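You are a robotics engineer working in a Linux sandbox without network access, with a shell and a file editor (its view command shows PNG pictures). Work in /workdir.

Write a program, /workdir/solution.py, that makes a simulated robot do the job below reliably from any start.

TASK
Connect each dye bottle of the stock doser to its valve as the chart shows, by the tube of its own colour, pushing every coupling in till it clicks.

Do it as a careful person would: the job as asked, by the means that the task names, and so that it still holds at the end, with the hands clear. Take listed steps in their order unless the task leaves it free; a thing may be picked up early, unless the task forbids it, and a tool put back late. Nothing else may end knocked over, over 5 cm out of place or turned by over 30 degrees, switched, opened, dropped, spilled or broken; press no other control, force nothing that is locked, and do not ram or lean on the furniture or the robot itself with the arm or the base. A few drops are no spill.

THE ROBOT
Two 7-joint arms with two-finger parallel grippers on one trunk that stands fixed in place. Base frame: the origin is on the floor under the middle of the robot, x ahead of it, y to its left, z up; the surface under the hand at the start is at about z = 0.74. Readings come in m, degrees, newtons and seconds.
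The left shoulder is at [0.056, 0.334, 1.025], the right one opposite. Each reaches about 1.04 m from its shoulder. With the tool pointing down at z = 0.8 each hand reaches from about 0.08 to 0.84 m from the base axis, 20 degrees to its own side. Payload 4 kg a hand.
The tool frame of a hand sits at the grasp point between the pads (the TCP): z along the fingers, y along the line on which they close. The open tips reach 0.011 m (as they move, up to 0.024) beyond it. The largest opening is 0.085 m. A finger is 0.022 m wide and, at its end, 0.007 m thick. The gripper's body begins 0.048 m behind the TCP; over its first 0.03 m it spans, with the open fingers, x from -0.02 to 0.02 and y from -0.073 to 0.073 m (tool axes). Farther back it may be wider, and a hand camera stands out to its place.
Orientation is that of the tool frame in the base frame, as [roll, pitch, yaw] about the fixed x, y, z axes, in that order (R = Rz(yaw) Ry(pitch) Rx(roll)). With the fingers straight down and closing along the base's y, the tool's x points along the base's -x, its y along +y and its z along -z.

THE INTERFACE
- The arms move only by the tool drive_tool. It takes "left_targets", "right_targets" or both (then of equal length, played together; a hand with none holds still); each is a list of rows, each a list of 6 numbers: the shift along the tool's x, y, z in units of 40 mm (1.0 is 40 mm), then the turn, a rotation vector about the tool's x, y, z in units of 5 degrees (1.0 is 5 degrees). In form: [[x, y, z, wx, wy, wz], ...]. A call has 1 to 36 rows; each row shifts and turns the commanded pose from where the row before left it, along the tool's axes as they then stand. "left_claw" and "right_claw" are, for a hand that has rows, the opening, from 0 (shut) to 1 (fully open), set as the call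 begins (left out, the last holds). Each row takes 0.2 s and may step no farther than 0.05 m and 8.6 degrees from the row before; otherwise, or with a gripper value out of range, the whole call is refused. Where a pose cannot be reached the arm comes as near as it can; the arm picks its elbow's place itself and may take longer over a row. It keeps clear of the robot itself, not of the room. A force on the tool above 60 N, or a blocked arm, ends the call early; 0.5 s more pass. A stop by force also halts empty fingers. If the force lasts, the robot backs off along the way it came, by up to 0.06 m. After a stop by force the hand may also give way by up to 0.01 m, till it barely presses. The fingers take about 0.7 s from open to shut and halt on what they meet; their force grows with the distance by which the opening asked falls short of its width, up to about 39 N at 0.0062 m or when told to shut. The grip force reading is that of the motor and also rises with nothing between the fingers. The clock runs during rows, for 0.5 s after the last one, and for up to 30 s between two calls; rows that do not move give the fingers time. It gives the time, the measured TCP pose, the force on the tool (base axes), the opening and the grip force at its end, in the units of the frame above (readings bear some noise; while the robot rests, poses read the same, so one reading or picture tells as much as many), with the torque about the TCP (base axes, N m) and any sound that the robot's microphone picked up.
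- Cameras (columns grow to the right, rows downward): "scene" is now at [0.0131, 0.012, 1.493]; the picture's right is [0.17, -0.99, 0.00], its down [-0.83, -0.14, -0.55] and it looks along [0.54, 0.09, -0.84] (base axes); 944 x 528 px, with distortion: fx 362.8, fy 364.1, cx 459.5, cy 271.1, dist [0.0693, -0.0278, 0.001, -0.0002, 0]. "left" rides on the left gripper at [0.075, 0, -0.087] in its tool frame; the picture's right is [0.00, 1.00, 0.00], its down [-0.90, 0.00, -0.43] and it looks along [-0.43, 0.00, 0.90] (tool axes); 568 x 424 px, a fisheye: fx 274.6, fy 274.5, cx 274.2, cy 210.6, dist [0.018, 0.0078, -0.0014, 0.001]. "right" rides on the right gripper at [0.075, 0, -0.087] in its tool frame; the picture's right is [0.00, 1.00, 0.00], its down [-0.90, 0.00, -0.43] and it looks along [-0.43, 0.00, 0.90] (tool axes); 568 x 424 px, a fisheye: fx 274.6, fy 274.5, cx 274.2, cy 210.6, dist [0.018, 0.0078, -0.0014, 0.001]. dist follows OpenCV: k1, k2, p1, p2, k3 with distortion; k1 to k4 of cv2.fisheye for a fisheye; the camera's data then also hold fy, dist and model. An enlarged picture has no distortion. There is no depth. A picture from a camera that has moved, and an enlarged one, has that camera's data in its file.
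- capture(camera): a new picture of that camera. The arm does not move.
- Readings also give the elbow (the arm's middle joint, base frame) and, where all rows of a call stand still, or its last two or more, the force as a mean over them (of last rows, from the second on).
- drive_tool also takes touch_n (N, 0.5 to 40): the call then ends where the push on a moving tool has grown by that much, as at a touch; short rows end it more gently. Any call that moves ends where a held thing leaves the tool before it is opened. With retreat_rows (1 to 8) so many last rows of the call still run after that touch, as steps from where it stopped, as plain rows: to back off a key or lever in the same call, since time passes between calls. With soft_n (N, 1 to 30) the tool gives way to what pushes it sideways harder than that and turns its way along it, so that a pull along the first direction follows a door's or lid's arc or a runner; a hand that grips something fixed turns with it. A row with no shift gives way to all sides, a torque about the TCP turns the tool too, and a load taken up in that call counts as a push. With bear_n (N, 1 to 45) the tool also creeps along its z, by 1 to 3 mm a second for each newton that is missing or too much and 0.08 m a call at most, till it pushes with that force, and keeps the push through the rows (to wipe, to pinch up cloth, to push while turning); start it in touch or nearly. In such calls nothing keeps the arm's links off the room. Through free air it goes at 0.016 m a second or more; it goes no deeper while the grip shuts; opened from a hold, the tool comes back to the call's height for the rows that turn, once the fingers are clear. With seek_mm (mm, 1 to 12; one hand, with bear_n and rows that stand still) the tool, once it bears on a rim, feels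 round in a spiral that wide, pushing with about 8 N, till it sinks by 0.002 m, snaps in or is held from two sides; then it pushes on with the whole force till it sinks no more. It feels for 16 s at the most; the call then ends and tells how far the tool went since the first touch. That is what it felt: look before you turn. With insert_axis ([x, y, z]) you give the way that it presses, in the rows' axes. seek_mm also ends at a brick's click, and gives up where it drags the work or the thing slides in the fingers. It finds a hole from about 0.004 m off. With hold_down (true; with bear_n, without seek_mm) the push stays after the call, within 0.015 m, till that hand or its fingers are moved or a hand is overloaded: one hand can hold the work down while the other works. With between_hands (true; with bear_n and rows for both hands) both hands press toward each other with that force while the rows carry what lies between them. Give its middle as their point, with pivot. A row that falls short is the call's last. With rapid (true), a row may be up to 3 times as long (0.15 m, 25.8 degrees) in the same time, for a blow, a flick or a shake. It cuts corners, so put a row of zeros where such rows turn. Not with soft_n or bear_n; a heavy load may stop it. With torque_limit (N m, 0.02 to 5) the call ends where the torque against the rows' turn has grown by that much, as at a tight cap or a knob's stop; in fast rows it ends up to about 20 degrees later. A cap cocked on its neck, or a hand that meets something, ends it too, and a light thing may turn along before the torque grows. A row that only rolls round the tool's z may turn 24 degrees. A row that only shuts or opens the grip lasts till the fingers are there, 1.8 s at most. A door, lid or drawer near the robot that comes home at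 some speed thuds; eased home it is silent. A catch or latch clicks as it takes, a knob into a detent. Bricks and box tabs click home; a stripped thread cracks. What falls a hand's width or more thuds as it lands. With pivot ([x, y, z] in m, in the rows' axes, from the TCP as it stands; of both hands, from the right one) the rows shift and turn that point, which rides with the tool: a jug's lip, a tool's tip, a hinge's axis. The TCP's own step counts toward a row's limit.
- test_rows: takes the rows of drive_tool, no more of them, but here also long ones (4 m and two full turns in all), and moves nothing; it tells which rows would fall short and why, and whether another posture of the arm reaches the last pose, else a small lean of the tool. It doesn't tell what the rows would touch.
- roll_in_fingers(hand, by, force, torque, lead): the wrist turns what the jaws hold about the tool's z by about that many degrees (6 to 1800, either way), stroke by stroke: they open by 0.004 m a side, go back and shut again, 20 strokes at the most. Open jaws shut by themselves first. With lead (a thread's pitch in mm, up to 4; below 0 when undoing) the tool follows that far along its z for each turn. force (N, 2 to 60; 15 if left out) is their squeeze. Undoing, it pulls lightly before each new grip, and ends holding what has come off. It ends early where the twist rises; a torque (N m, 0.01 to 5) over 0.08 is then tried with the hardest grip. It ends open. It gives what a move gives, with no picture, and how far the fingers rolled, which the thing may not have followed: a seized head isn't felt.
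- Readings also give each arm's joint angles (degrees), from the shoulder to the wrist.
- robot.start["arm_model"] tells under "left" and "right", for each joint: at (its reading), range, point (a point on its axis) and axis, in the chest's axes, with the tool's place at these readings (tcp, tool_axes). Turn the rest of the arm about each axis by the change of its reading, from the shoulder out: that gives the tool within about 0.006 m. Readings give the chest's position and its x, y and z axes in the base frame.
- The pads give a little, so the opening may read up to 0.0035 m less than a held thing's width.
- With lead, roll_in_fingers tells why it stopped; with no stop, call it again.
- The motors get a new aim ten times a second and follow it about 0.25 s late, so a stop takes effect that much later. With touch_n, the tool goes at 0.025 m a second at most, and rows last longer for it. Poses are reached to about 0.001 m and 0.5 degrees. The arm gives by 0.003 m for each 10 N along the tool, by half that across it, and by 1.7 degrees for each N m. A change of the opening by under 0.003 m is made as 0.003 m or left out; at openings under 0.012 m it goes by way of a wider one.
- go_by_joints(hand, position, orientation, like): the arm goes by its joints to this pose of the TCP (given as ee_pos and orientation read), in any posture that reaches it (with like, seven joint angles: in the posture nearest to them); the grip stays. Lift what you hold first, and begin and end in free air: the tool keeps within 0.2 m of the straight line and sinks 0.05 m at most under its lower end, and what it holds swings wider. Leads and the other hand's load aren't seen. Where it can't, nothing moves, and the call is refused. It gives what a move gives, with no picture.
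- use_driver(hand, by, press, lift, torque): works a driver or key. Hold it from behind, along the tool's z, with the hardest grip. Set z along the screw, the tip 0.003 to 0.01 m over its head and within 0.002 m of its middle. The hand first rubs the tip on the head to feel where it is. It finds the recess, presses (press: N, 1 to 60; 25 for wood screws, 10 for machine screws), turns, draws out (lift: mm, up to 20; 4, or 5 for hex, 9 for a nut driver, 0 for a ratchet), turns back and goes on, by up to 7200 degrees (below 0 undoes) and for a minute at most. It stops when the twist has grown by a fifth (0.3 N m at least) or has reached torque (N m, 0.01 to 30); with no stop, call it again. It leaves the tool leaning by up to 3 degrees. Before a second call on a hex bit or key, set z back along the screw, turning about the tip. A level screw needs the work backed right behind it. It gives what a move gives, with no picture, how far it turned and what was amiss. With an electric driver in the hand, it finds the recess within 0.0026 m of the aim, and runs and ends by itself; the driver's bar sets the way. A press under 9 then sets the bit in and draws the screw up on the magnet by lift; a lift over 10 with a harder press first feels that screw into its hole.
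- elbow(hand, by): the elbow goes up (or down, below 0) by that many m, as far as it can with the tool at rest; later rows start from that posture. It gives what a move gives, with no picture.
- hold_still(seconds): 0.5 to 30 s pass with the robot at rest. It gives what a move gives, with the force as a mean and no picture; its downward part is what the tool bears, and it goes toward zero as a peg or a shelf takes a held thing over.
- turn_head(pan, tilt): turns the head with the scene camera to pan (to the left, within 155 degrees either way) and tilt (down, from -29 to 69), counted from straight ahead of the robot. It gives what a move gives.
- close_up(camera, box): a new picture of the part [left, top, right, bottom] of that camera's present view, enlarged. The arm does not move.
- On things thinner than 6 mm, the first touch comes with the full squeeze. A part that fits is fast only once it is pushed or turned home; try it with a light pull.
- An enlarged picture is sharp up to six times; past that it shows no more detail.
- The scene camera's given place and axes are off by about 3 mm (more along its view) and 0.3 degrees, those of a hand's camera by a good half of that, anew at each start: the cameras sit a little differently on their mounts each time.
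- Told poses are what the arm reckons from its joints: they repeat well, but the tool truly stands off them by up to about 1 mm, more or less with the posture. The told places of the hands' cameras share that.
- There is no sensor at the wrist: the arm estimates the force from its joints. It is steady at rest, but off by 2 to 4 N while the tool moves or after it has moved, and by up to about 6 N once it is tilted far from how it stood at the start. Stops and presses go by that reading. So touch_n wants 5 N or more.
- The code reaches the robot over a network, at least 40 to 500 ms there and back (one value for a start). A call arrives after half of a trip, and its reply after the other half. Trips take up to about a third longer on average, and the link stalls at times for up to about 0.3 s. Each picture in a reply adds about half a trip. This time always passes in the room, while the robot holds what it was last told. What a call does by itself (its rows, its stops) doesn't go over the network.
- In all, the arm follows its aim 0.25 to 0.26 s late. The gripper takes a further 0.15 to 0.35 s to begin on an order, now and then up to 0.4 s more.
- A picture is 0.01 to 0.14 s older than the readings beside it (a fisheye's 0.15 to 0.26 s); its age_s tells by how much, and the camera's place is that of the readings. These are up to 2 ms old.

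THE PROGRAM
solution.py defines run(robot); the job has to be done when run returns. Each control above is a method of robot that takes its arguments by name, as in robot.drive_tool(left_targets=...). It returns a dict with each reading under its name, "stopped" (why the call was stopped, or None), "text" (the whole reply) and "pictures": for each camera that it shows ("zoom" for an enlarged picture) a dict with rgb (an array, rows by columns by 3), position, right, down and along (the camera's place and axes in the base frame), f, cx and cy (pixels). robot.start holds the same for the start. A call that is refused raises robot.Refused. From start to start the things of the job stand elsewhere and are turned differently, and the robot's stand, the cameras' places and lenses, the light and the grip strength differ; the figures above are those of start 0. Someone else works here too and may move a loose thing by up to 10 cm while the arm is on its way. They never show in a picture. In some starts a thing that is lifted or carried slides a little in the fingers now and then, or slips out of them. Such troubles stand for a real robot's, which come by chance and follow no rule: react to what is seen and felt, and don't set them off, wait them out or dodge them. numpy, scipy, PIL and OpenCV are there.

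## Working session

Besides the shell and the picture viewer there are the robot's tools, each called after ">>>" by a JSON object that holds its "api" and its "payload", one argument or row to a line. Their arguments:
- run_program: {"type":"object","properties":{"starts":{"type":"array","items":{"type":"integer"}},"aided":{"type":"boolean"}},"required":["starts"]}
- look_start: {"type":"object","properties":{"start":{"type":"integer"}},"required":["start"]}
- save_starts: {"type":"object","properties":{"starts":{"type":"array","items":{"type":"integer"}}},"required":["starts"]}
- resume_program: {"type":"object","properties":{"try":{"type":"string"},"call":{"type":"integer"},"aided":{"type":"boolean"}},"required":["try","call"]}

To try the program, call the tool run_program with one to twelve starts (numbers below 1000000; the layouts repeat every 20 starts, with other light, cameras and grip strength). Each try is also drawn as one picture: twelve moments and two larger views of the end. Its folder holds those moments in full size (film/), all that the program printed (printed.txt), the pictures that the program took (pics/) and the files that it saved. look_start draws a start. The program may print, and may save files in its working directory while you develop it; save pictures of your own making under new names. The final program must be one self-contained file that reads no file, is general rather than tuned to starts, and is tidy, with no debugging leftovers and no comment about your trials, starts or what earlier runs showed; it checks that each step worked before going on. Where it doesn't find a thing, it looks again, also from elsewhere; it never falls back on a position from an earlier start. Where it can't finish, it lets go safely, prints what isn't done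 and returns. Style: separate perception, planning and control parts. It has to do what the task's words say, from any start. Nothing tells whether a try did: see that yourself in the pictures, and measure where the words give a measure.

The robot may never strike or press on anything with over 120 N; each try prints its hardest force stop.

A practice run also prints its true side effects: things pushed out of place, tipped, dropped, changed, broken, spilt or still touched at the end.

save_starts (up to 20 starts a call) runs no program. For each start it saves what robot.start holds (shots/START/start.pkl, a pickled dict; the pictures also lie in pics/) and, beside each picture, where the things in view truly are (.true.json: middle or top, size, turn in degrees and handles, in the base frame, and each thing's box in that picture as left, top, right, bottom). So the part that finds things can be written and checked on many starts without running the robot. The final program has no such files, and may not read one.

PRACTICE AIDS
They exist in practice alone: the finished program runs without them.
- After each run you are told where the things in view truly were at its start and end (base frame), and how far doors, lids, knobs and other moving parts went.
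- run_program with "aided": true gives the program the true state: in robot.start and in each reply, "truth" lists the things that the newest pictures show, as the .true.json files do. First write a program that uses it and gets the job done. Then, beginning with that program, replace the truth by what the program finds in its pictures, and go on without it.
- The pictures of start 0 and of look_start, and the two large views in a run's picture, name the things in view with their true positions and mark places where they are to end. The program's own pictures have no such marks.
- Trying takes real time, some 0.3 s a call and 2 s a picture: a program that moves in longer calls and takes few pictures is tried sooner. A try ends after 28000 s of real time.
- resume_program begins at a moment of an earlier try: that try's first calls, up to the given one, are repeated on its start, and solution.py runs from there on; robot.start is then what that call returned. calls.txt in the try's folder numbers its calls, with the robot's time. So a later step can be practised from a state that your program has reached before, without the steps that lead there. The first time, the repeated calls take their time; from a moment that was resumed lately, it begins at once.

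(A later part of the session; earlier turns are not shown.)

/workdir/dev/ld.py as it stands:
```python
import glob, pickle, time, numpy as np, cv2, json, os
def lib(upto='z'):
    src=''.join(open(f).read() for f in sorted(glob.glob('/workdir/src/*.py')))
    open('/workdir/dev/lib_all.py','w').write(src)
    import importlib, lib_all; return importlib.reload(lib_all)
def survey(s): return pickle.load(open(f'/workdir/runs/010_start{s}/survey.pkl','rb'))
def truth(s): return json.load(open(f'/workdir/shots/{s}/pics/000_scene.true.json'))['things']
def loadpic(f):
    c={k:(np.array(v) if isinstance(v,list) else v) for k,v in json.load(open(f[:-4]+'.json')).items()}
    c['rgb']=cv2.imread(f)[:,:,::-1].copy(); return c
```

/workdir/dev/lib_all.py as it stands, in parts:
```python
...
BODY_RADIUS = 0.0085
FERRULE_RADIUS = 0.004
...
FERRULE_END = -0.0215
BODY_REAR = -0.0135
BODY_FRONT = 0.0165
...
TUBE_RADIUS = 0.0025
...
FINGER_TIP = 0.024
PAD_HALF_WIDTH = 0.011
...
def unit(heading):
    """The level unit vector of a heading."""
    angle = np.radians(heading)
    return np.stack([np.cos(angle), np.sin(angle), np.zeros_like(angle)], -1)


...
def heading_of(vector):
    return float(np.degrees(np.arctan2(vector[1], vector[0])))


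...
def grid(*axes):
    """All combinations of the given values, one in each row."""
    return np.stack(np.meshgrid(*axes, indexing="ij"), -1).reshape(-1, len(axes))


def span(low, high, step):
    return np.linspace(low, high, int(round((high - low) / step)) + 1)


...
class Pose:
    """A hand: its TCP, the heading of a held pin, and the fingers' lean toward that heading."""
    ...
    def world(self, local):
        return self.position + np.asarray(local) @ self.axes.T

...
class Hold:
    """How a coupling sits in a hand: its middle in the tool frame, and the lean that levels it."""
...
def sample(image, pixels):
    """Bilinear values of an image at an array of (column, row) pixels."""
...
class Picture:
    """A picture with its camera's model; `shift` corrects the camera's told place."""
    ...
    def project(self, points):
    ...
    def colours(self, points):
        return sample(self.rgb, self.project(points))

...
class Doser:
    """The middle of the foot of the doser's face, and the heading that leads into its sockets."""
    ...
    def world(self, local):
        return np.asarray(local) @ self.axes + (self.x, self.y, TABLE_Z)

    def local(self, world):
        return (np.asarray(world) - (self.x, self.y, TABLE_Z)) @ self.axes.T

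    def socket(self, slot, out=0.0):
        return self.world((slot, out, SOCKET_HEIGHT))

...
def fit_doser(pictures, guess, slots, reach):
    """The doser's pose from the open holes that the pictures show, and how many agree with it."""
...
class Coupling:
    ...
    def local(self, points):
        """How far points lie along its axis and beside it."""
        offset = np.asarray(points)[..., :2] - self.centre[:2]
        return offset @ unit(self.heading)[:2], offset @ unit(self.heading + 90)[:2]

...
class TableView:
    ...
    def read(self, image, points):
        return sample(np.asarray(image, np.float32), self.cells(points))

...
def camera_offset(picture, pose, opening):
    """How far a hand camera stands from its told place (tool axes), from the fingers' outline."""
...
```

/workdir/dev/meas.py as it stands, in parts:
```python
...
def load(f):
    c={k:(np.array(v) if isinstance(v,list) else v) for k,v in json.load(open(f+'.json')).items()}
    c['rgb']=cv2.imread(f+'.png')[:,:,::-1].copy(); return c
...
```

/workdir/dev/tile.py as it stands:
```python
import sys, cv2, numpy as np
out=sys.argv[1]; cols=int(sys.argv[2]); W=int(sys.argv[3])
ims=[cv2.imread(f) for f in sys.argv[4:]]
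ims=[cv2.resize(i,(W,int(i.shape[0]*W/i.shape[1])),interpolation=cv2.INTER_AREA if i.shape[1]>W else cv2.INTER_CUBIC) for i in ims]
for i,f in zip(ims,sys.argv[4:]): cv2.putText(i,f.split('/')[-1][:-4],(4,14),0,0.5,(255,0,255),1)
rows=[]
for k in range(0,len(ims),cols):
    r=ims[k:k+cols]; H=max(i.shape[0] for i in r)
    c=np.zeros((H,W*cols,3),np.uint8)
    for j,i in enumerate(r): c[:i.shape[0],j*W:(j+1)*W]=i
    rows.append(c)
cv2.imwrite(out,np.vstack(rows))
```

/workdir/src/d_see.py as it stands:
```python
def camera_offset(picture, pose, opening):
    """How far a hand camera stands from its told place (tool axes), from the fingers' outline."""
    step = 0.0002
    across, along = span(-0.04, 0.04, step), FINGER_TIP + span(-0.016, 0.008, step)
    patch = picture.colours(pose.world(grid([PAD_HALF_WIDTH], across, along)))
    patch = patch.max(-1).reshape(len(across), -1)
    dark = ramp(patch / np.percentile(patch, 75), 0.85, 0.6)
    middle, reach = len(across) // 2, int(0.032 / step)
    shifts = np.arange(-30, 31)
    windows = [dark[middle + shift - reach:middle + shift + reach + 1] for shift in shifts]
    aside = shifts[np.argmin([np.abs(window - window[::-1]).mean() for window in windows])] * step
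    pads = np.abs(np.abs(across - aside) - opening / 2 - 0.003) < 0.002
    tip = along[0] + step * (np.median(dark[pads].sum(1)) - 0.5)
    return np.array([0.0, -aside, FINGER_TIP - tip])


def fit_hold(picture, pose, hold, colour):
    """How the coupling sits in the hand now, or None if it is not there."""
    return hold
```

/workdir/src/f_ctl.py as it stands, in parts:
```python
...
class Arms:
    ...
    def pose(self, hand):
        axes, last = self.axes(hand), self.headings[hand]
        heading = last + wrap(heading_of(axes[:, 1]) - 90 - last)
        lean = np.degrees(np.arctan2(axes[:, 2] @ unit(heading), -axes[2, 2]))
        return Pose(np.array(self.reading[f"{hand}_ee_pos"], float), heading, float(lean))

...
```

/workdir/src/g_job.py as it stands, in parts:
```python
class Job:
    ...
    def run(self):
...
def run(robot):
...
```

View /workdir/view/t.png

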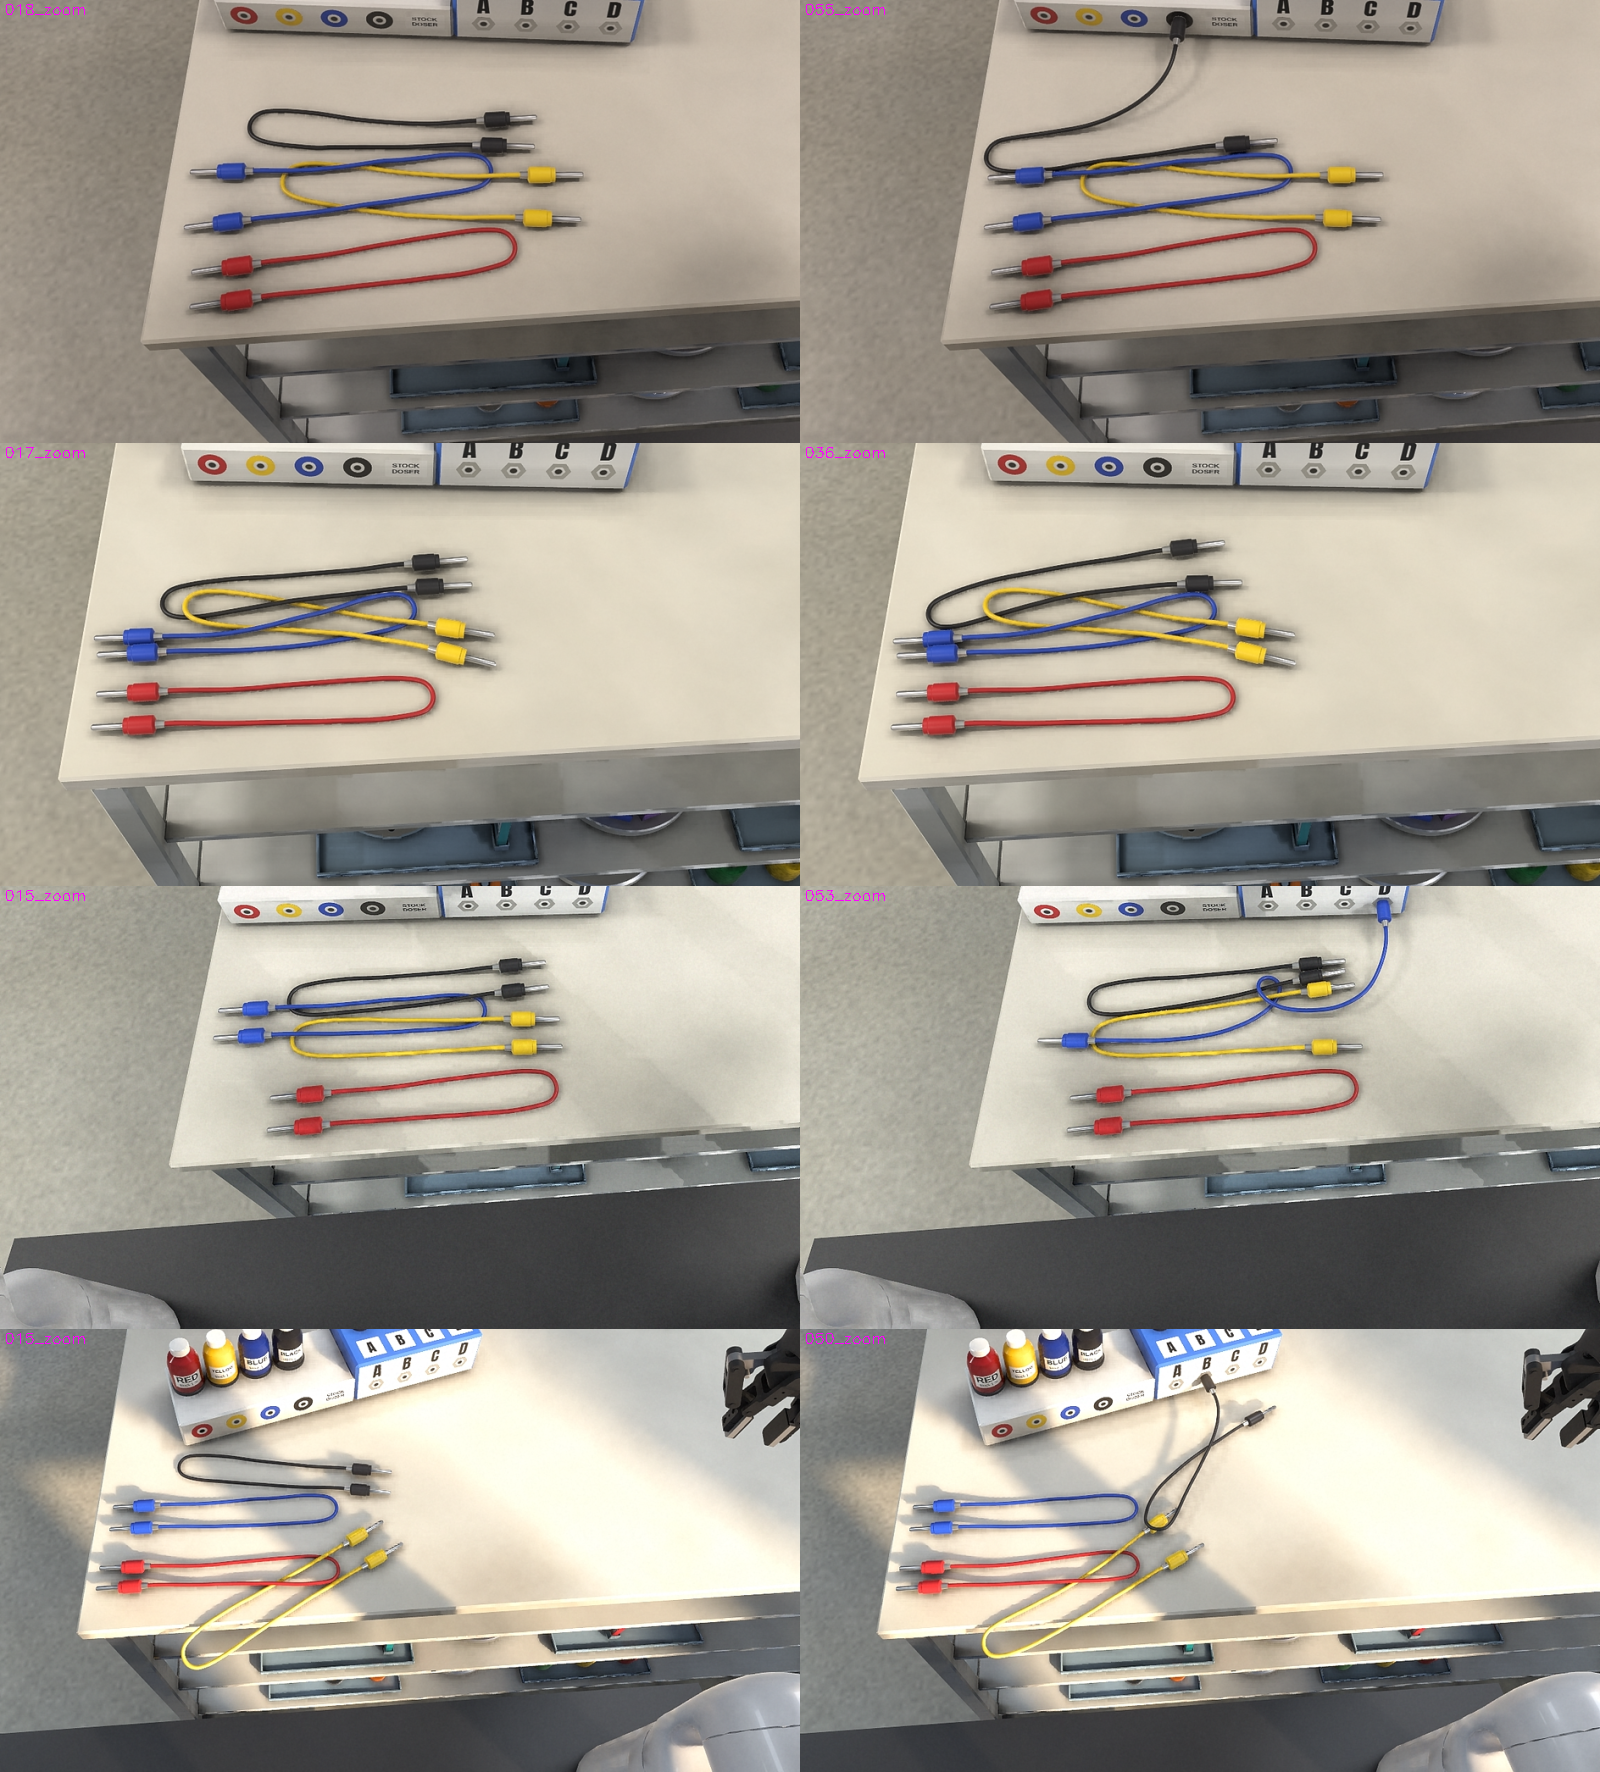

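```bash
cd /workdir && cat > dev/slips.py <<'E'
# usage: slips.py RUNGLOB [-v]; in-hand position of the nearest coupling (truth) while a hand holds one
import pickle,sys,glob,numpy as np
from scipy.spatial.transform import Rotation as R
for d in sorted(glob.glob(f'/workdir/runs/{sys.argv[1]}')):
    try: st,log=pickle.load(open(d+'/log.pkl','rb'))
    except Exception as e: continue
    print('==',d.split('/')[-1]); cur={'left':[], 'right':[]}
    def flush(h):
        c=cur[h]
        if len(c)>1:
            a=np.array([x[2:] for x in c]); dev=np.abs(a-a[0]).max(0)
            if '-v' in sys.argv or dev[:3].max()>2.5 or dev[3]>4:
                print(h,c[0][1],' '.join(f'#{x[0]}:{x[2]:.0f},{x[3]:.0f},{x[4]:.0f},t{x[5]:.0f}' for x in c[:6]+c[-1:]))
        cur[h]=[]
    for i,(n,kw,r) in enumerate(log,1):
        if n!='drive_tool' or not isinstance(r,dict) or not r.get('truth'): continue
        for h in cur:
            if r[h+'_grip_force']>10:
                p=np.array(r[h+'_ee_pos']); A=R.from_euler('xyz',r[h+'_orientation'],degrees=True).as_matrix()
                C=[t for t in r['truth'] if t['name'].endswith('coupling')]
                t=min(C,key=lambda t:np.linalg.norm(t['centre']-(p+A@(-0.011,0,0.02))))
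                cur[h].append((i,t['name'],*((t['centre']-p)@A*1e3),t['tilt']))
            else: flush(h)
    for h in cur: flush(h)
E
python dev/slips.py '01[12]_*' -v
```

```text
== 012_start0
right black coupling #22:-12,-1,20,t90 #23:-11,0,20,t90 #24:-12,-0,20,t90 #26:-11,-0,21,t91 #28:-11,0,21,t90 #29:-11,0,21,t90 #41:-11,-0,21,t90
right black coupling #53:-12,-1,21,t90 #54:-12,0,21,t90 #55:-12,0,21,t90 #57:-12,0,21,t90 #59:-12,0,21,t90 #60:-12,0,21,t90 #73:-12,-0,21,t89
== 012_start3
right black coupling #22:20,0,21,t90 #24:19,0,21,t90 #25:19,-0,20,t90 #25:19,-0,20,t90
right black coupling #36:-12,-0,20,t90 #37:-12,1,20,t90 #39:-13,0,20,t90 #41:-13,-0,21,t90 #42:-12,0,20,t90 #43:-12,-0,20,t90 #54:-13,0,20,t90
== 012_start5
right blue coupling #22:-16,-0,20,t90 #23:-15,-0,21,t91 #24:-16,-1,21,t90 #25:-15,-0,21,t90 #27:-15,-0,21,t91 #29:-15,0,21,t90 #38:-15,-0,21,t90
right blue coupling #50:-14,0,22,t89 #51:-14,0,22,t90 #52:-14,-0,21,t90 #54:-14,-0,21,t89 #56:-14,-0,22,t89 #57:-14,-0,22,t89 #66:-14,0,21,t90
== 012_start6
right blue coupling #23:-12,0,21,t91 #24:-11,-1,21,t90 #25:-11,1,21,t90 #26:-13,1,21,t91 #28:-13,0,21,t91 #30:-13,1,20,t91 #43:-12,0,21,t90
right blue coupling #53:-14,-1,22,t90 #54:-13,1,22,t90 #55:-14,1,22,t90 #57:-13,2,22,t89 #59:-13,1,22,t90 #60:-13,1,23,t90 #72:-13,1,22,t90
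== 012_start7
right blue coupling #20:-11,-1,20,t90 #21:-11,-1,21,t90 #22:-11,0,21,t90 #24:-11,-0,21,t90 #26:-11,-0,21,t91 #27:-11,-0,21,t90 #37:-12,-1,21,t90
left blue coupling #47:-12,0,21,t90 #48:-12,0,21,t89 #49:-12,-0,21,t90 #51:-12,0,21,t90 #53:-12,-1,21,t90 #54:-12,-0,22,t90 #65:-12,-1,21,t90
== 012_start8
right black coupling #20:-10,-0,22,t90 #21:-11,1,22,t90 #22:-12,1,22,t90 #24:-12,1,21,t90 #26:-12,1,21,t90 #27:-12,1,22,t90 #37:-12,0,21,t90
right blue coupling #50:-13,-0,20,t90 #51:-12,-1,21,t91 #52:-12,1,21,t90 #53:-14,1,20,t90 #55:-13,0,20,t91 #57:-13,0,20,t90 #67:-14,1,20,t90
```

```bash
cd /workdir && python - <<'E'
import subprocess,glob,json
fs=[]
for s in (0,5,8):
    ps=[f for f in sorted(glob.glob(f'runs/012_start{s}/pics/*zoom*.png')) if json.load(open(f[:-4]+'.json'))['position'][2]<1.3]
    fs+=ps[1:2]+ps[-2:]
print(fs)
subprocess.run(['python','dev/tile.py','view/t.png','3','480']+fs)
E
ls runs | tail -20; ls runs/011_start0 | head
```

```text
['runs/012_start0/pics/014_zoom.png', 'runs/012_start0/pics/069_zoom.png', 'runs/012_start0/pics/071_zoom.png', 'runs/012_start5/pics/012_zoom.png', 'runs/012_start5/pics/068_zoom.png', 'runs/012_start5/pics/070_zoom.png', 'runs/012_start8/pics/013_zoom.png', 'runs/012_start8/pics/068_zoom.png', 'runs/012_start8/pics/071_zoom.png']
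010_start0
010_start1
010_start2
010_start3
010_start4
010_start5
010_start6
010_start7
010_start8
010_start9
011_start0
011_start3
011_start5
011_start7
012_start0
012_start3
012_start5
012_start6
012_start7
012_start8
calls.txt
film
film.png
pics
printed.txt
solution.py
```

View /workdir/view/t.png

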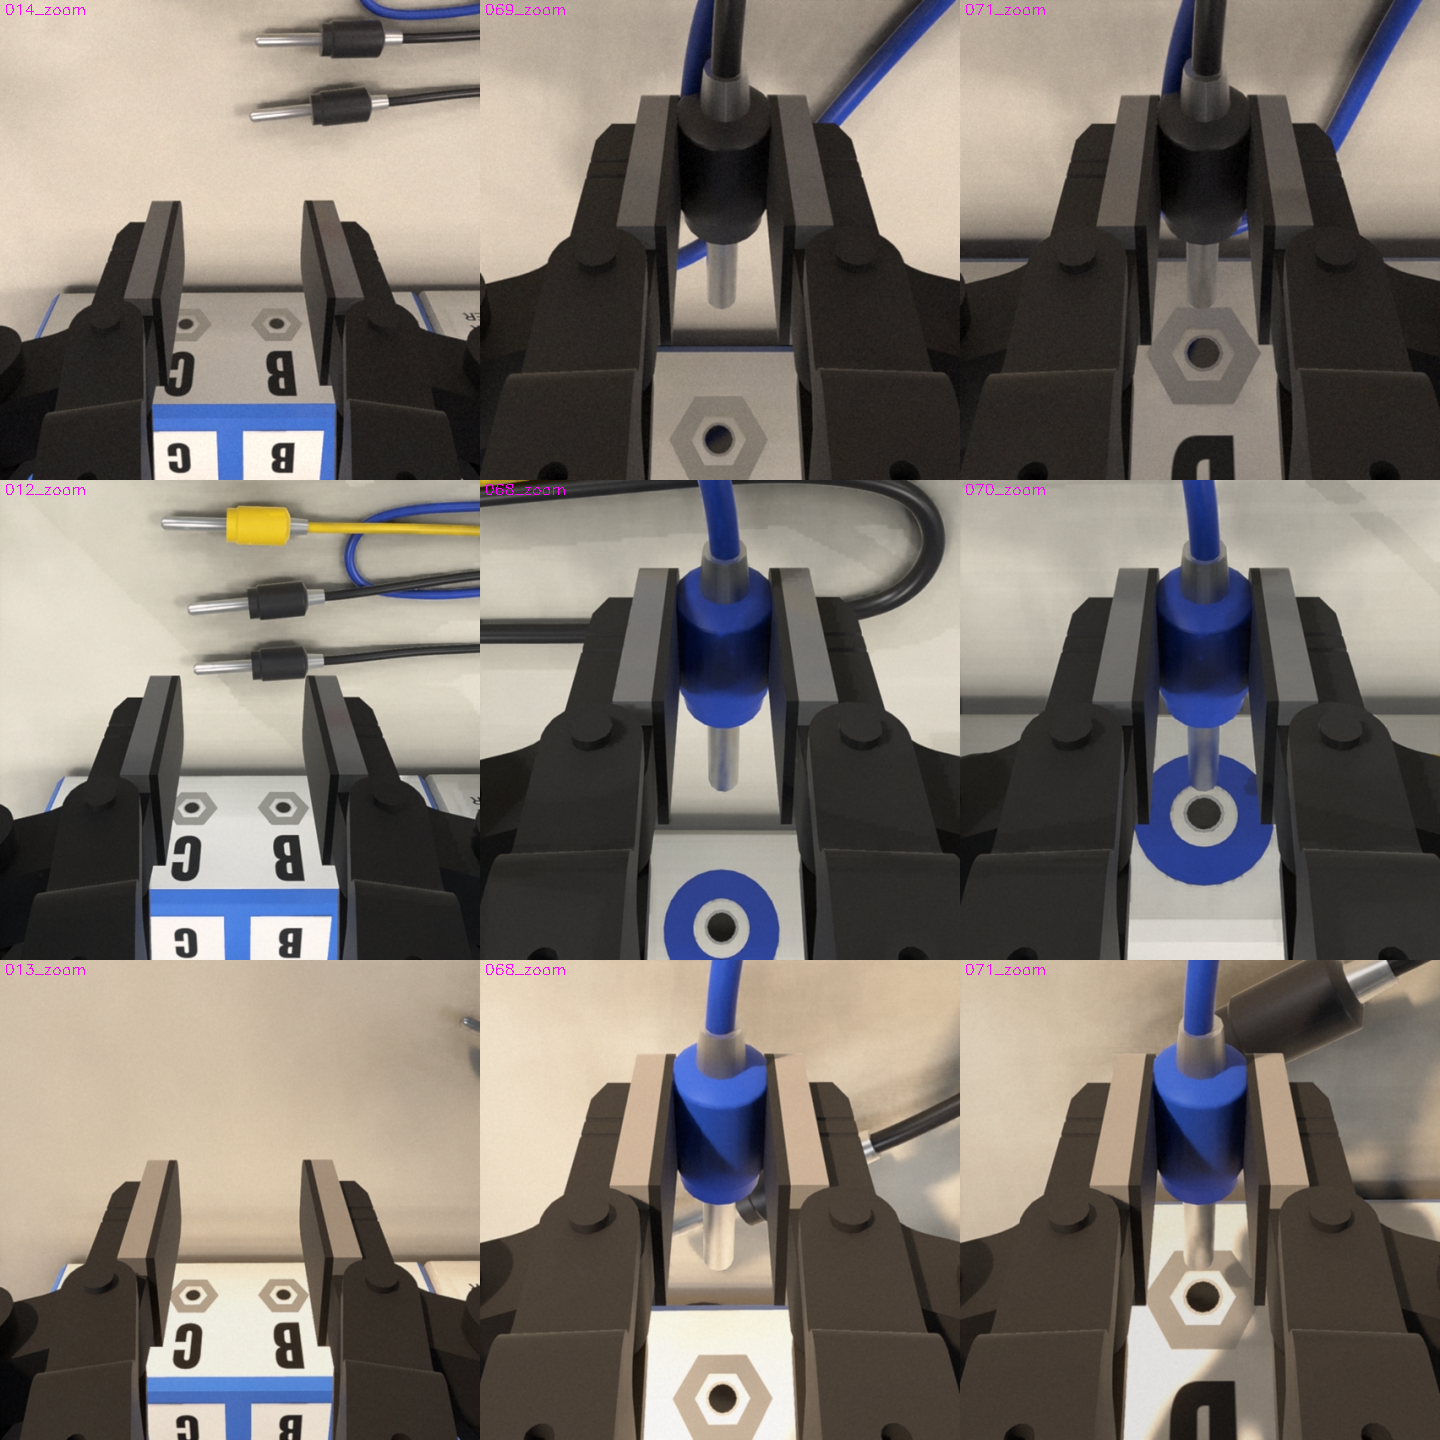

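```bash
cd /workdir && tail -n 22 runs/011_start0/printed.txt | cut -c1-260; tail -n 8 runs/011_start0/calls.txt | cut -c1-300; python - <<'E'
import pickle
st,log=pickle.load(open('runs/012_start5/log.pkl','rb'))
for h in ('left','right'):
    print(h,[(j['at'],j['range']) for j in st['arm_model'][h]['joints']] if 'joints' in st['arm_model'][h] else st['arm_model'][h])
for n,kw,r in log:
    if n=='test_rows': print(r['text'][:400])
print([ (n,{c:p.get('cx') for c,p in r['pictures'].items()}) for n,kw,r in log[:12]])
E
```

```text
Trying again: the coupling did not click.
Trying again: the coupling did not click.
Trying again: the coupling did not click.
Stopped: the left hand did not reach its goal.
Not done: the red tube at its bottle, the red tube at its valve, the yellow tube at its bottle, the yellow tube at its valve, the blue tube at its bottle, the black tube at its bottle.
202 363.6 s drive_tool
203 365.1 s drive_tool
204 366.0 s test_rows
205 369.0 s drive_tool
206 370.7 s drive_tool
207 372.1 s drive_tool
208 376.9 s drive_tool
209 378.0 s drive_tool
left {'at': [33.87, 23.04, 70.01, 80.76, -21.76, 90.87, -145.87], 'range': [[-175.0, 175.0], [-126.0, 126.0], [-175.0, 175.0], [2.0, 145.0], [-175.0, 175.0], [-117.0, 117.0], [-175.0, 175.0]], 'point': [[0.06, 0.33, -0.1284], [0.063, 0.3345, 0.0], [0.1349, 0.2939, 0.1936], [0.2067, 0.2431, 0.3848], [0.3824, 0.3554, 0.3858], [0.4701, 0.4148, 0.3874], [0.4705, 0.4143, 0.22]], 'axis': [[0.0, 0.0, -1.0], [0.5573, 0.8303, 0.0], [0.325, -0.2181, 0.9202], [-0.5276, 0.7658, 0.3679], [0.8269, 0.5621, 0.0157], [-0.5622, 0.827, -0.003], [0.0021, -0.0022, -1.0]], 'slides': [False, False, False, False, False, False, False], 'tcp': [0.4708, 0.4139, 0.0779], 'tool_axes': [[-1.0, -0.0013, -0.002], [-0.0013, 1.0, -0.0022], [0.0021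, -0.0022, -1.0]]}
right {'at': [42.76, 15.95, 0.01, 77.59, -0.03, 86.44, 137.28], 'range': [[-175.0, 175.0], [-126.0, 126.0], [-175.0, 175.0], [2.0, 145.0], [-175.0, 175.0], [-117.0, 117.0], [-175.0, 175.0]], 'point': [[0.06, -0.33, -0.1284], [0.0636, -0.3339, 0.0], [0.1104, -0.2994, 0.2023], [0.1485, -0.2555, 0.4046], [0.297, -0.1096, 0.3917], [0.3745, -0.0377, 0.3852], [0.3744, -0.0374, 0.2177]], 'axis': [[0.0, 0.0, 1.0], [-0.6789, 0.7343, 0.0], [-0.2017, -0.1865, -0.9615], [-0.6788, 0.7344, 0.0], [-0.733, -0.6775, 0.0616], [-0.6787, 0.7344, 0.0005], [0.0, -0.0007, 1.0]], 'slides': [False, False, False, False, False, False, False], 'tcp': [0.3744, -0.0373, 0.0757], 'tool_axes': [[-1.0, -0.0005, 0.0], [-0.0005, 1.0, 0.0007], [0.0, 0.0007, -1.0]]}
left hand would fall short: row 2, 3, 4, 5, 6, 7, 8, 9 (row 2: joint 6, 7 at its end (1 is at the shoulder); short by 0.054 m and 14.0 degrees; another posture of the arm reaches the last pose)
right hand would fall short: row 2, 3, 4, 5, 6, 7, 8 (row 2: joint 1 at its end (1 is at the shoulder); short by 0.028 m and 4.0 degrees; another posture of the arm reaches the last pose)
every row is in reach
left hand would fall short: row 2, 3, 4, 5 (row 2: joint 6, 7 at its end (1 is at the shoulder); short by 0.051 m and 12.0 degrees; another posture of the arm reaches the last pose)
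every row is in reach
[('drive_tool', {}), ('drive_tool', {}), ('turn_head', {}), ('capture', {'scene': 459.5}), ('close_up', {'zoom': 647.8}), ('drive_tool', {}), ('close_up', {'zoom': 284.4}), ('drive_tool', {}), ('drive_tool', {}), ('close_up', {'zoom': 284.4}), ('drive_tool', {}), ('close_up', {'zoom': 598.2})]
```

```bash
cd /workdir/dev && cat > t_cal.py <<'E'
from ld import *
import sys
L=lib()
from scipy.spatial.transform import Rotation as R
def pose_of(r,h):
    A=R.from_euler('xyz',r[h+'_orientation'],degrees=True).as_matrix()
    hd=L.heading_of(A[:,1])-90; lean=np.degrees(np.arctan2(A[:,2]@L.unit(hd),-A[2,2]))
    return L.Pose(np.array(r[h+'_ee_pos']),hd,lean),A
for s in (0,3,5,6,7,8):
    d=f'/workdir/runs/012_start{s}'
    st,log=pickle.load(open(d+'/log.pkl','rb'))
    T=[t for t in st['truth'] if t['name']=='stock doser'][0]
    hd=T['yaw']+90; D=L.Doser(*(np.array(T['centre'])-0.06*L.unit(hd))[:2],hd)
    zs=sorted(glob.glob(d+'/pics/*zoom*.png')); k=0; last=st; off={}
    print('start',s)
    for n,kw,r in log:
        if n=='drive_tool': last=r
        if n=='close_up':
            f=zs[k]; k+=1; h=kw['camera']
            if h=='scene': continue
            data=loadpic(f); P,A=pose_of(last,h); w=last[h+'_width']
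            raw=L.camera_offset(L.Picture(data),P,w)
            if h not in off: off[h]=raw
            o=off[h]; sight=np.array([-0.064,0,0.111]); sight/=np.linalg.norm(sight)
            o2=o-sight*(o@sight)
            out=[]
            for oo in (0*o,o,o2):
                pic=L.Picture(data,A@oo)
                sl=[x for x in L.SLOTS if abs(D.local(P.position)[0]-x)<0.03]
                F,c=L.fit_doser([pic],D,sl,0.012)
                e=np.mean([D.local(F.socket(x))-D.local(D.socket(x)) for x in sl],0)
                out.append(f'{e[0]*1e3:5.1f} {e[1]*1e3:5.1f} ({c})')
            print(f'  {h:5s} O={D.local(P.position)[1]:.3f} w={w} raw={np.round(raw*1e3,1)}',' | '.join(out))
E
python t_cal.py
```

```text
start 0
  left  O=0.127 w=0.03 raw=[ 0.  -1.   0.3]   2.9   3.4 (1) |   2.0   3.8 (1) |   2.0   3.7 (1)
  right O=0.129 w=0.0296 raw=[0.  0.6 3.5]  -0.2   2.3 (1) |   0.4   5.6 (1) |   0.4   4.5 (1)
  right O=0.117 w=0.0168 raw=[0.  0.2 1.2]   0.4   3.8 (1) |   1.3  11.4 (1) |   1.3   7.6 (1)
  right O=0.072 w=0.0168 raw=[0.  0.2 2.3]   0.0   2.2 (1) |   0.9   8.2 (1) |   0.8   6.0 (1)
  right O=0.120 w=0.0168 raw=[0.  0.4 1.1]   0.5   5.7 (1) |   1.3  13.4 (1) |   1.3   9.6 (1)
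  right O=0.073 w=0.0168 raw=[0.  0.2 0.7]   0.8   4.5 (1) |   1.6  10.4 (1) |   1.6   8.2 (1)
start 3
  left  O=0.130 w=0.03 raw=[0.  2.2 3.3]  -2.7   1.9 (2) |  -0.4   4.9 (2) |  -0.5   3.8 (2)
  right O=0.132 w=0.03 raw=[0.  1.4 2.1]  -1.5   3.4 (2) |  -0.1   5.3 (2) |  -0.1   4.9 (2)
  right O=0.117 w=0.0168 raw=[0.  1.6 0.4]  -2.2   8.3 (1) |  -1.0  12.0 (1) |  -1.0  10.2 (1)
  right O=0.071 w=0.0168 raw=[0.  1.4 1.5]  -1.9   6.5 (1) |  -0.3   9.4 (1) |  -0.3   7.9 (1)
start 5
  left  O=0.131 w=0.0304 raw=[ 0.  -1.8  2. ]   2.1   2.7 (1) |   0.3   4.6 (1) |   0.4   3.8 (1)
  right O=0.132 w=0.0296 raw=[ 0.   0.4 -1.2]   1.2   3.6 (2) |   1.6   2.5 (2) |   1.6   2.7 (2)
  right O=0.115 w=0.0168 raw=[ 0.   0.4 -1.3]   1.1   4.7 (1) |   1.6   1.9 (1) |   1.6   2.8 (1)
  right O=0.062 w=0.0168 raw=[ 0.   0.4 -1.5]   0.7   4.2 (1) |   1.2   2.8 (1) |   1.2   2.8 (1)
  right O=0.118 w=0.0168 raw=[ 0.   0.6 -0.2]   0.4   4.8 (1) |   0.8   1.9 (1) |   0.8   2.9 (1)
  right O=0.062 w=0.0168 raw=[ 0.   0.4 -1. ]   0.4   3.5 (1) |   0.8   1.4 (1) |   0.8   2.1 (1)
start 6
  left  O=0.125 w=0.0304 raw=[ 0.  -1.8  0.3]   1.8   2.6 (1) |   0.1   3.0 (1) |   0.1   3.0 (1)
  right O=0.130 w=0.03 raw=[0.  0.8 2. ]  -1.6   4.7 (2) |  -0.7   6.5 (2) |  -0.8   6.2 (2)
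  right O=0.120 w=0.0167 raw=[ 0.   0.8 -0.4]  -1.1  10.4 (1) |  -0.2  14.3 (1) |  -0.3  12.4 (1)
  right O=0.074 w=0.0167 raw=[ 0.   0.8 -0. ]  -1.1   7.4 (1) |  -0.3  11.0 (1) |  -0.3   9.6 (1)
  right O=0.118 w=0.0167 raw=[ 0.   1.2 -7. ]  -2.3   5.7 (1) |  -1.4   9.5 (1) |  -1.5   7.6 (1)
  right O=0.070 w=0.0167 raw=[0.  0.6 0.1]  -2.0   5.0 (1) |  -1.2   7.9 (1) |  -1.2   6.5 (1)
start 7
  left  O=0.127 w=0.03 raw=[ 0.  -1.2  1.1]   1.8   1.5 (2) |   0.6   2.6 (2) |   0.6   2.2 (2)
  right O=0.128 w=0.0296 raw=[0.  2.6 0.7]  -1.4   1.7 (2) |   1.4   2.1 (2) |   1.4   2.1 (2)
  right O=0.115 w=0.0168 raw=[0.  2.  3.1]  -0.8   2.8 (1) |   1.6   4.7 (1) |   1.6   3.7 (1)
  right O=0.064 w=0.0168 raw=[0.  2.2 3.1]  -0.8   2.8 (1) |   2.0   3.5 (1) |   2.0   3.5 (1)
  left  O=0.116 w=0.0168 raw=[ 0.  -1.6  0.4]   2.4   3.7 (1) |   1.2   6.5 (1) |   1.2   5.6 (1)
  left  O=0.066 w=0.0168 raw=[ 0.  -1.4  0.4]   2.8   4.2 (1) |   1.6   5.6 (1) |   1.6   4.9 (1)
start 8
  left  O=0.136 w=0.0303 raw=[ 0.  -3.  -2.1]   3.2   1.9 (2) |   0.2   0.0 (2) |   0.4   0.6 (2)
  right O=0.136 w=0.03 raw=[ 0.   1.6 10.8]  -0.6   2.7 (2) |   0.0   0.0 (0) |   0.9  10.0 (2)
  right O=0.115 w=0.0166 raw=[ 0.  -4.2  2.8]  -1.2   4.6 (1) |   0.0   0.0 (0) |   0.6  17.5 (1)
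  right O=0.065 w=0.0166 raw=[ 0.   1.  15.5]  -1.2   4.2 (1) |   0.5  20.3 (1) |   0.5  14.7 (1)
  right O=0.117 w=0.0166 raw=[ 0.   1.2 16. ]  -0.8   4.7 (1) |   0.0   0.0 (0) |   1.0  17.8 (1)
  right O=0.065 w=0.0166 raw=[ 0.  -6.  -2.5]  -1.2   4.3 (1) |   0.6  20.8 (1) |   0.5  15.0 (1)
```

```bash
cd /workdir && python - <<'E'
import re
p='src/d_see.py'
open(p,'w').write('''def camera_aside(picture, pose):
    """How far beside its told place a hand camera stands, from the symmetry of the fingers."""
    step = 0.0002
    across, along = span(-0.045, 0.045, step), span(-0.004, FINGER_TIP, step)
    patch = picture.colours(pose.world(grid([PAD_HALF_WIDTH], across, along)))
    patch = np.log(patch.max(-1) + 10).reshape(len(across), -1)
    slope = np.clip(ndimage.gaussian_filter(patch, 1.5, order=(1, 0)), -0.05, 0.05)
    middle, reach = len(across) // 2, int(0.038 / step)
    shifts = np.arange(-30, 31)
    windows = [slope[middle + shift - reach:middle + shift + reach + 1] for shift in shifts]
    return -step * shifts[np.argmin([(window * window[::-1]).sum() for window in windows])]


def read_hold(picture, pose, hold):
    """How far a held coupling lies ahead of where it is thought to be, and how far its pin dips.

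    Three edges cross its middle line: tube to ferrule, ferrule to body, and body to pin.
    The third value tells how clear the faintest of them is.
    """
    edges = np.array([(FERRULE_END, TUBE_RADIUS), (BODY_REAR, FERRULE_RADIUS),
                      (BODY_FRONT, BODY_RADIUS - 0.001)])
    level = Rotation.from_euler("y", -hold.lean, degrees=True).as_matrix() * (-1, 1, -1)

    def points(along, aside, up):
        return pose.world(hold.offset + np.stack([along, aside, up], -1) @ level)

    line = picture.project(points(*grid(span(-0.045, 0.045, 0.0001), span(-0.0012, 0.0012, 0.0004),
                                        [0.005]).T)).reshape(-1, 7, 2)
    grey = np.log(sample(picture.rgb, line).min(-1).mean(1) + 12)
    slope = ndimage.gaussian_filter1d(grey, 4, order=1) * 10
    ahead, dip = grid(span(-0.012, 0.012, 0.0002), np.radians(span(-24, 24, 1))).T[..., None]
    along = ahead + edges[:, 0] * np.cos(dip) + edges[:, 1] * np.sin(dip)
    up = edges[:, 1] * np.cos(dip) - edges[:, 0] * np.sin(dip)
    steps = np.interp(picture.project(points(along, 0 * up, up))[..., 1], line[:, 3, 1], slope)
    steps *= (1, -1, 1)
    best = np.argmax(np.tanh(steps / 0.6).sum(1))
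    return ahead[best, 0], np.degrees(dip[best, 0]), steps[best].min()


''')
E
cd dev && cat > t_hold.py <<'E'
from ld import *
import sys
L=lib()
from scipy.spatial.transform import Rotation as R
def pose_of(r,h):
    A=R.from_euler('xyz',r[h+'_orientation'],degrees=True).as_matrix()
    hd=L.heading_of(A[:,1])-90; lean=np.degrees(np.arctan2(A[:,2]@L.unit(hd),-A[2,2]))
    return L.Pose(np.array(r[h+'_ee_pos']),hd,lean),A
for d in sorted(glob.glob('/workdir/runs/'+sys.argv[1])):
    st,log=pickle.load(open(d+'/log.pkl','rb'))
    zs=sorted(glob.glob(d+'/pics/*zoom*.png')); k=0; last=st
    print(d[-10:])
    for n,kw,r in log:
        if n in('drive_tool','go_by_joints') and isinstance(r,dict): last=r
        if n=='close_up':
            f=zs[k]; k+=1; h=kw['camera']
            if h=='scene': continue
            data=loadpic(f); P,A=pose_of(last,h); w=last[h+'_width']
            a=L.camera_aside(L.Picture(data),P); txt=''
            if last[h+'_grip_force']>10:
                t=min([t for t in last['truth'] if t['name'].endswith('coupling')],key=lambda t:np.linalg.norm(t['centre']-P.position))
                loc=(t['centre']-P.position)@A
                ah,dip,q=L.read_hold(L.Picture(data,A@(0,a,0)),P,L.Hold(np.array([0,0,0.0185]),12.))
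                txt=f'{t["name"][:6]} true ahead {(-loc[0]-0.01125)*1e3:.1f} z {loc[2]*1e3:.1f} tilt {t["tilt"]} | ahead {ah*1e3:.1f} dip {dip:.0f} q {q:.2f}'
            print(f'  {f[-12:-9]} {h:5s} aside {a*1e3:.1f}',txt)
E
python t_hold.py '012_*'
```

```text
012_start0
  009 left  aside -1.0 
  014 right aside 0.6 
  031 right aside 0.2 black  true ahead 0.3 z 20.4 tilt 90 | ahead -2.2 dip 5 q 0.44
  033 right aside 0.2 black  true ahead -0.2 z 20.7 tilt 91 | ahead -1.4 dip 4 q 0.38
  069 right aside 0.4 black  true ahead 0.7 z 21.3 tilt 90 | ahead -1.6 dip 5 q 0.39
  071 right aside 0.2 black  true ahead 0.6 z 21.1 tilt 90 | ahead -2.0 dip 4 q 0.22
012_start3
  009 left  aside 2.2 
  014 right aside 1.4 
  048 right aside 1.6 black  true ahead 0.9 z 20.2 tilt 90 | ahead -2.0 dip 5 q 0.39
  050 right aside 1.4 black  true ahead 1.3 z 20.0 tilt 90 | ahead -1.8 dip 4 q 0.19
012_start5
  008 left  aside -1.8 
  012 right aside 0.4 
  034 right aside 0.4 blue c true ahead 4.0 z 21.0 tilt 90 | ahead 0.8 dip 2 q 0.21
  037 right aside 0.4 blue c true ahead 3.6 z 21.0 tilt 91 | ahead 0.6 dip 2 q 0.16
  068 right aside 0.8 blue c true ahead 2.9 z 21.1 tilt 90 | ahead -0.8 dip 4 q 0.27
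  070 right aside 0.4 blue c true ahead 2.5 z 20.9 tilt 89 | ahead -0.8 dip 3 q 0.20
012_start6
  008 left  aside -1.8 
  013 right aside 0.8 
  034 right aside 0.8 blue c true ahead 1.7 z 20.6 tilt 91 | ahead -3.4 dip 5 q 0.30
  036 right aside 0.8 blue c true ahead 1.4 z 21.2 tilt 91 | ahead -3.4 dip 5 q 0.30
  070 right aside 1.2 blue c true ahead 2.4 z 22.4 tilt 90 | ahead -2.4 dip 6 q 0.35
  072 right aside 0.6 blue c true ahead 2.2 z 22.3 tilt 89 | ahead -2.8 dip 6 q 0.33
012_start7
  008 left  aside -1.2 
  012 right aside 2.6 
  029 right aside 2.0 blue c true ahead -0.4 z 20.7 tilt 90 | ahead -1.6 dip 4 q 0.34
  031 right aside 2.0 blue c true ahead -0.7 z 20.7 tilt 90 | ahead -1.8 dip 4 q 0.34
  062 left  aside -1.6 blue c true ahead 0.8 z 20.9 tilt 90 | ahead -2.4 dip 5 q 0.35
  064 left  aside -1.4 blue c true ahead 1.0 z 21.4 tilt 90 | ahead -2.6 dip 4 q 0.18
012_start8
  008 left  aside -3.0 
  013 right aside 1.6 
  029 right aside 1.2 black  true ahead 0.6 z 21.6 tilt 90 | ahead -3.6 dip 4 q 0.17
  031 right aside 1.0 black  true ahead 0.6 z 20.8 tilt 90 | ahead -3.6 dip 4 q 0.21
  068 right aside 1.4 blue c true ahead 2.4 z 20.1 tilt 90 | ahead -1.8 dip 3 q 0.11
  071 right aside 1.4 blue c true ahead 2.2 z 20.4 tilt 91 | ahead -1.6 dip 3 q 0.12
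```

```bash
cd /workdir && python - <<'E'
p='src/d_see.py'
s=open(p).read()
s=s.replace('def read_hold(picture, pose, hold):','def read_hold(picture, pose, hold, colour):')
s=s.replace('''    grey = np.log(sample(picture.rgb, line).min(-1).mean(1) + 12)
''','''    rgb = np.log(sample(picture.rgb, line).mean(1) + 12)
    grey = rgb.min(-1) - (colour != "black") * rgb.max(-1)
''')
s=s.replace('''    edges = np.array([(FERRULE_END, TUBE_RADIUS), (BODY_REAR, FERRULE_RADIUS),
                      (BODY_FRONT, BODY_RADIUS - 0.001)])''','''    edges = np.array([(FERRULE_END, TUBE_RADIUS), (BODY_REAR, FERRULE_RADIUS),
                      (BODY_FRONT, BODY_RADIUS - 0.001)]) + EDGE_TEST''')
s=s.replace('def read_hold','EDGE_TEST = 0\ndef read_hold')
open(p,'w').write(s)
E
cd dev && cat > t_hold2.py <<'E'
from ld import *
import sys
L=lib()
from scipy.spatial.transform import Rotation as R
def pose_of(r,h):
    A=R.from_euler('xyz',r[h+'_orientation'],degrees=True).as_matrix()
    hd=L.heading_of(A[:,1])-90; lean=np.degrees(np.arctan2(A[:,2]@L.unit(hd),-A[2,2]))
    return L.Pose(np.array(r[h+'_ee_pos']),hd,lean),A
E=[]
for d in sorted(glob.glob('/workdir/runs/'+sys.argv[1])):
    st,log=pickle.load(open(d+'/log.pkl','rb'))
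    zs=sorted(glob.glob(d+'/pics/*zoom*.png')); k=0; last=st
    for n,kw,r in log:
        if n in('drive_tool','go_by_joints') and isinstance(r,dict): last=r
        if n=='close_up':
            f=zs[k]; k+=1; h=kw['camera']
            if h=='scene' or last[h+'_grip_force']<10: continue
            data=loadpic(f); P,A=pose_of(last,h)
            a=L.camera_aside(L.Picture(data),P)
            t=min([t for t in last['truth'] if t['name'].endswith('coupling')],key=lambda t:np.linalg.norm(t['centre']-P.position))
            loc=(t['centre']-P.position)@A
            H=L.Hold(np.array([loc[0]+0.01125,0,loc[2]-0.0024]),12.)
            pic=L.Picture(data,A@(0,a,0))
            level=R.from_euler('y',-12,degrees=True).as_matrix()*(-1,1,-1)
            row=[]
            for (a0,u,sg) in ((-0.0215,0.0025,1),(-0.0135,0.004,-1),(0.0165,0.0075,1)):
                g=L.grid(L.span(a0-0.007,a0+0.007,0.0001),L.span(-0.0012,0.0012,0.0004),[u])
                rgb=np.log(pic.colours(P.world(H.offset+g@level)).reshape(-1,7,3).mean(1)+12)
                grey=rgb.min(-1)-(t['name'][:5]!='black')*rgb.max(-1)
                sl=L.ndimage.gaussian_filter1d(grey,4,order=1)*10*sg
                row+=[(np.argmax(sl)-70)*0.1,sl.max()]
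            E.append(row); print(d[-6:],t['name'][:5],np.round(row,2))
E=np.array(E); print(E.mean(0).round(2),E.std(0).round(2))
E
python t_hold2.py '012_*'
```

```text
start0 black [-1.3   0.53 -1.3   0.44 -4.4   0.71]
start0 black [ 0.1   0.63  0.1   0.42 -2.6   0.61]
start0 black [-0.3   0.56 -0.5   0.39 -3.5   0.68]
start0 black [-1.3   0.53 -0.8   0.38 -3.8   0.56]
start3 black [-2.    0.51 -2.    0.43 -5.3   0.81]
start3 black [-2.6   0.59 -2.2   0.42 -5.5   0.75]
start5 blue  [-3.3   0.5  -2.8   0.62 -4.6   0.87]
start5 blue  [-2.9   0.61 -2.7   0.6  -4.4   0.88]
start5 blue  [-2.8   0.63 -2.6   0.64 -5.2   0.92]
start5 blue  [-2.4   0.68 -2.4   0.61 -4.9   0.81]
start6 blue  [-3.4   0.56 -3.8   0.63 -6.6   0.12]
start6 blue  [-3.    0.57 -3.2   0.62 -6.3   0.93]
start6 blue  [-1.5   0.69 -2.2   0.66 -5.7   0.93]
start6 blue  [-2.5   0.6  -2.4   0.64 -5.7   0.9 ]
start7 blue  [ 0.3   0.94 -0.2   0.66 -2.4   0.86]
start7 blue  [ 0.5   0.98  0.    0.63 -2.1   0.9 ]
start7 blue  [-1.2   0.69 -1.7   0.66 -4.7   0.83]
start7 blue  [-2.4   0.44 -1.7   0.65 -4.4   0.8 ]
start8 black [-2.3   0.75  4.1   0.34 -4.8   1.1 ]
start8 black [-2.9   0.75  3.5   0.31 -5.5   0.82]
start8 blue  [-4.    0.7  -3.9   0.62 -6.6   0.63]
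start8 blue  [-3.5   0.69 -3.5   0.62 -6.1   0.6 ]
[-2.03  0.64 -1.46  0.55 -4.78  0.77] [1.26 0.13 2.02 0.12 1.25 0.19]
```

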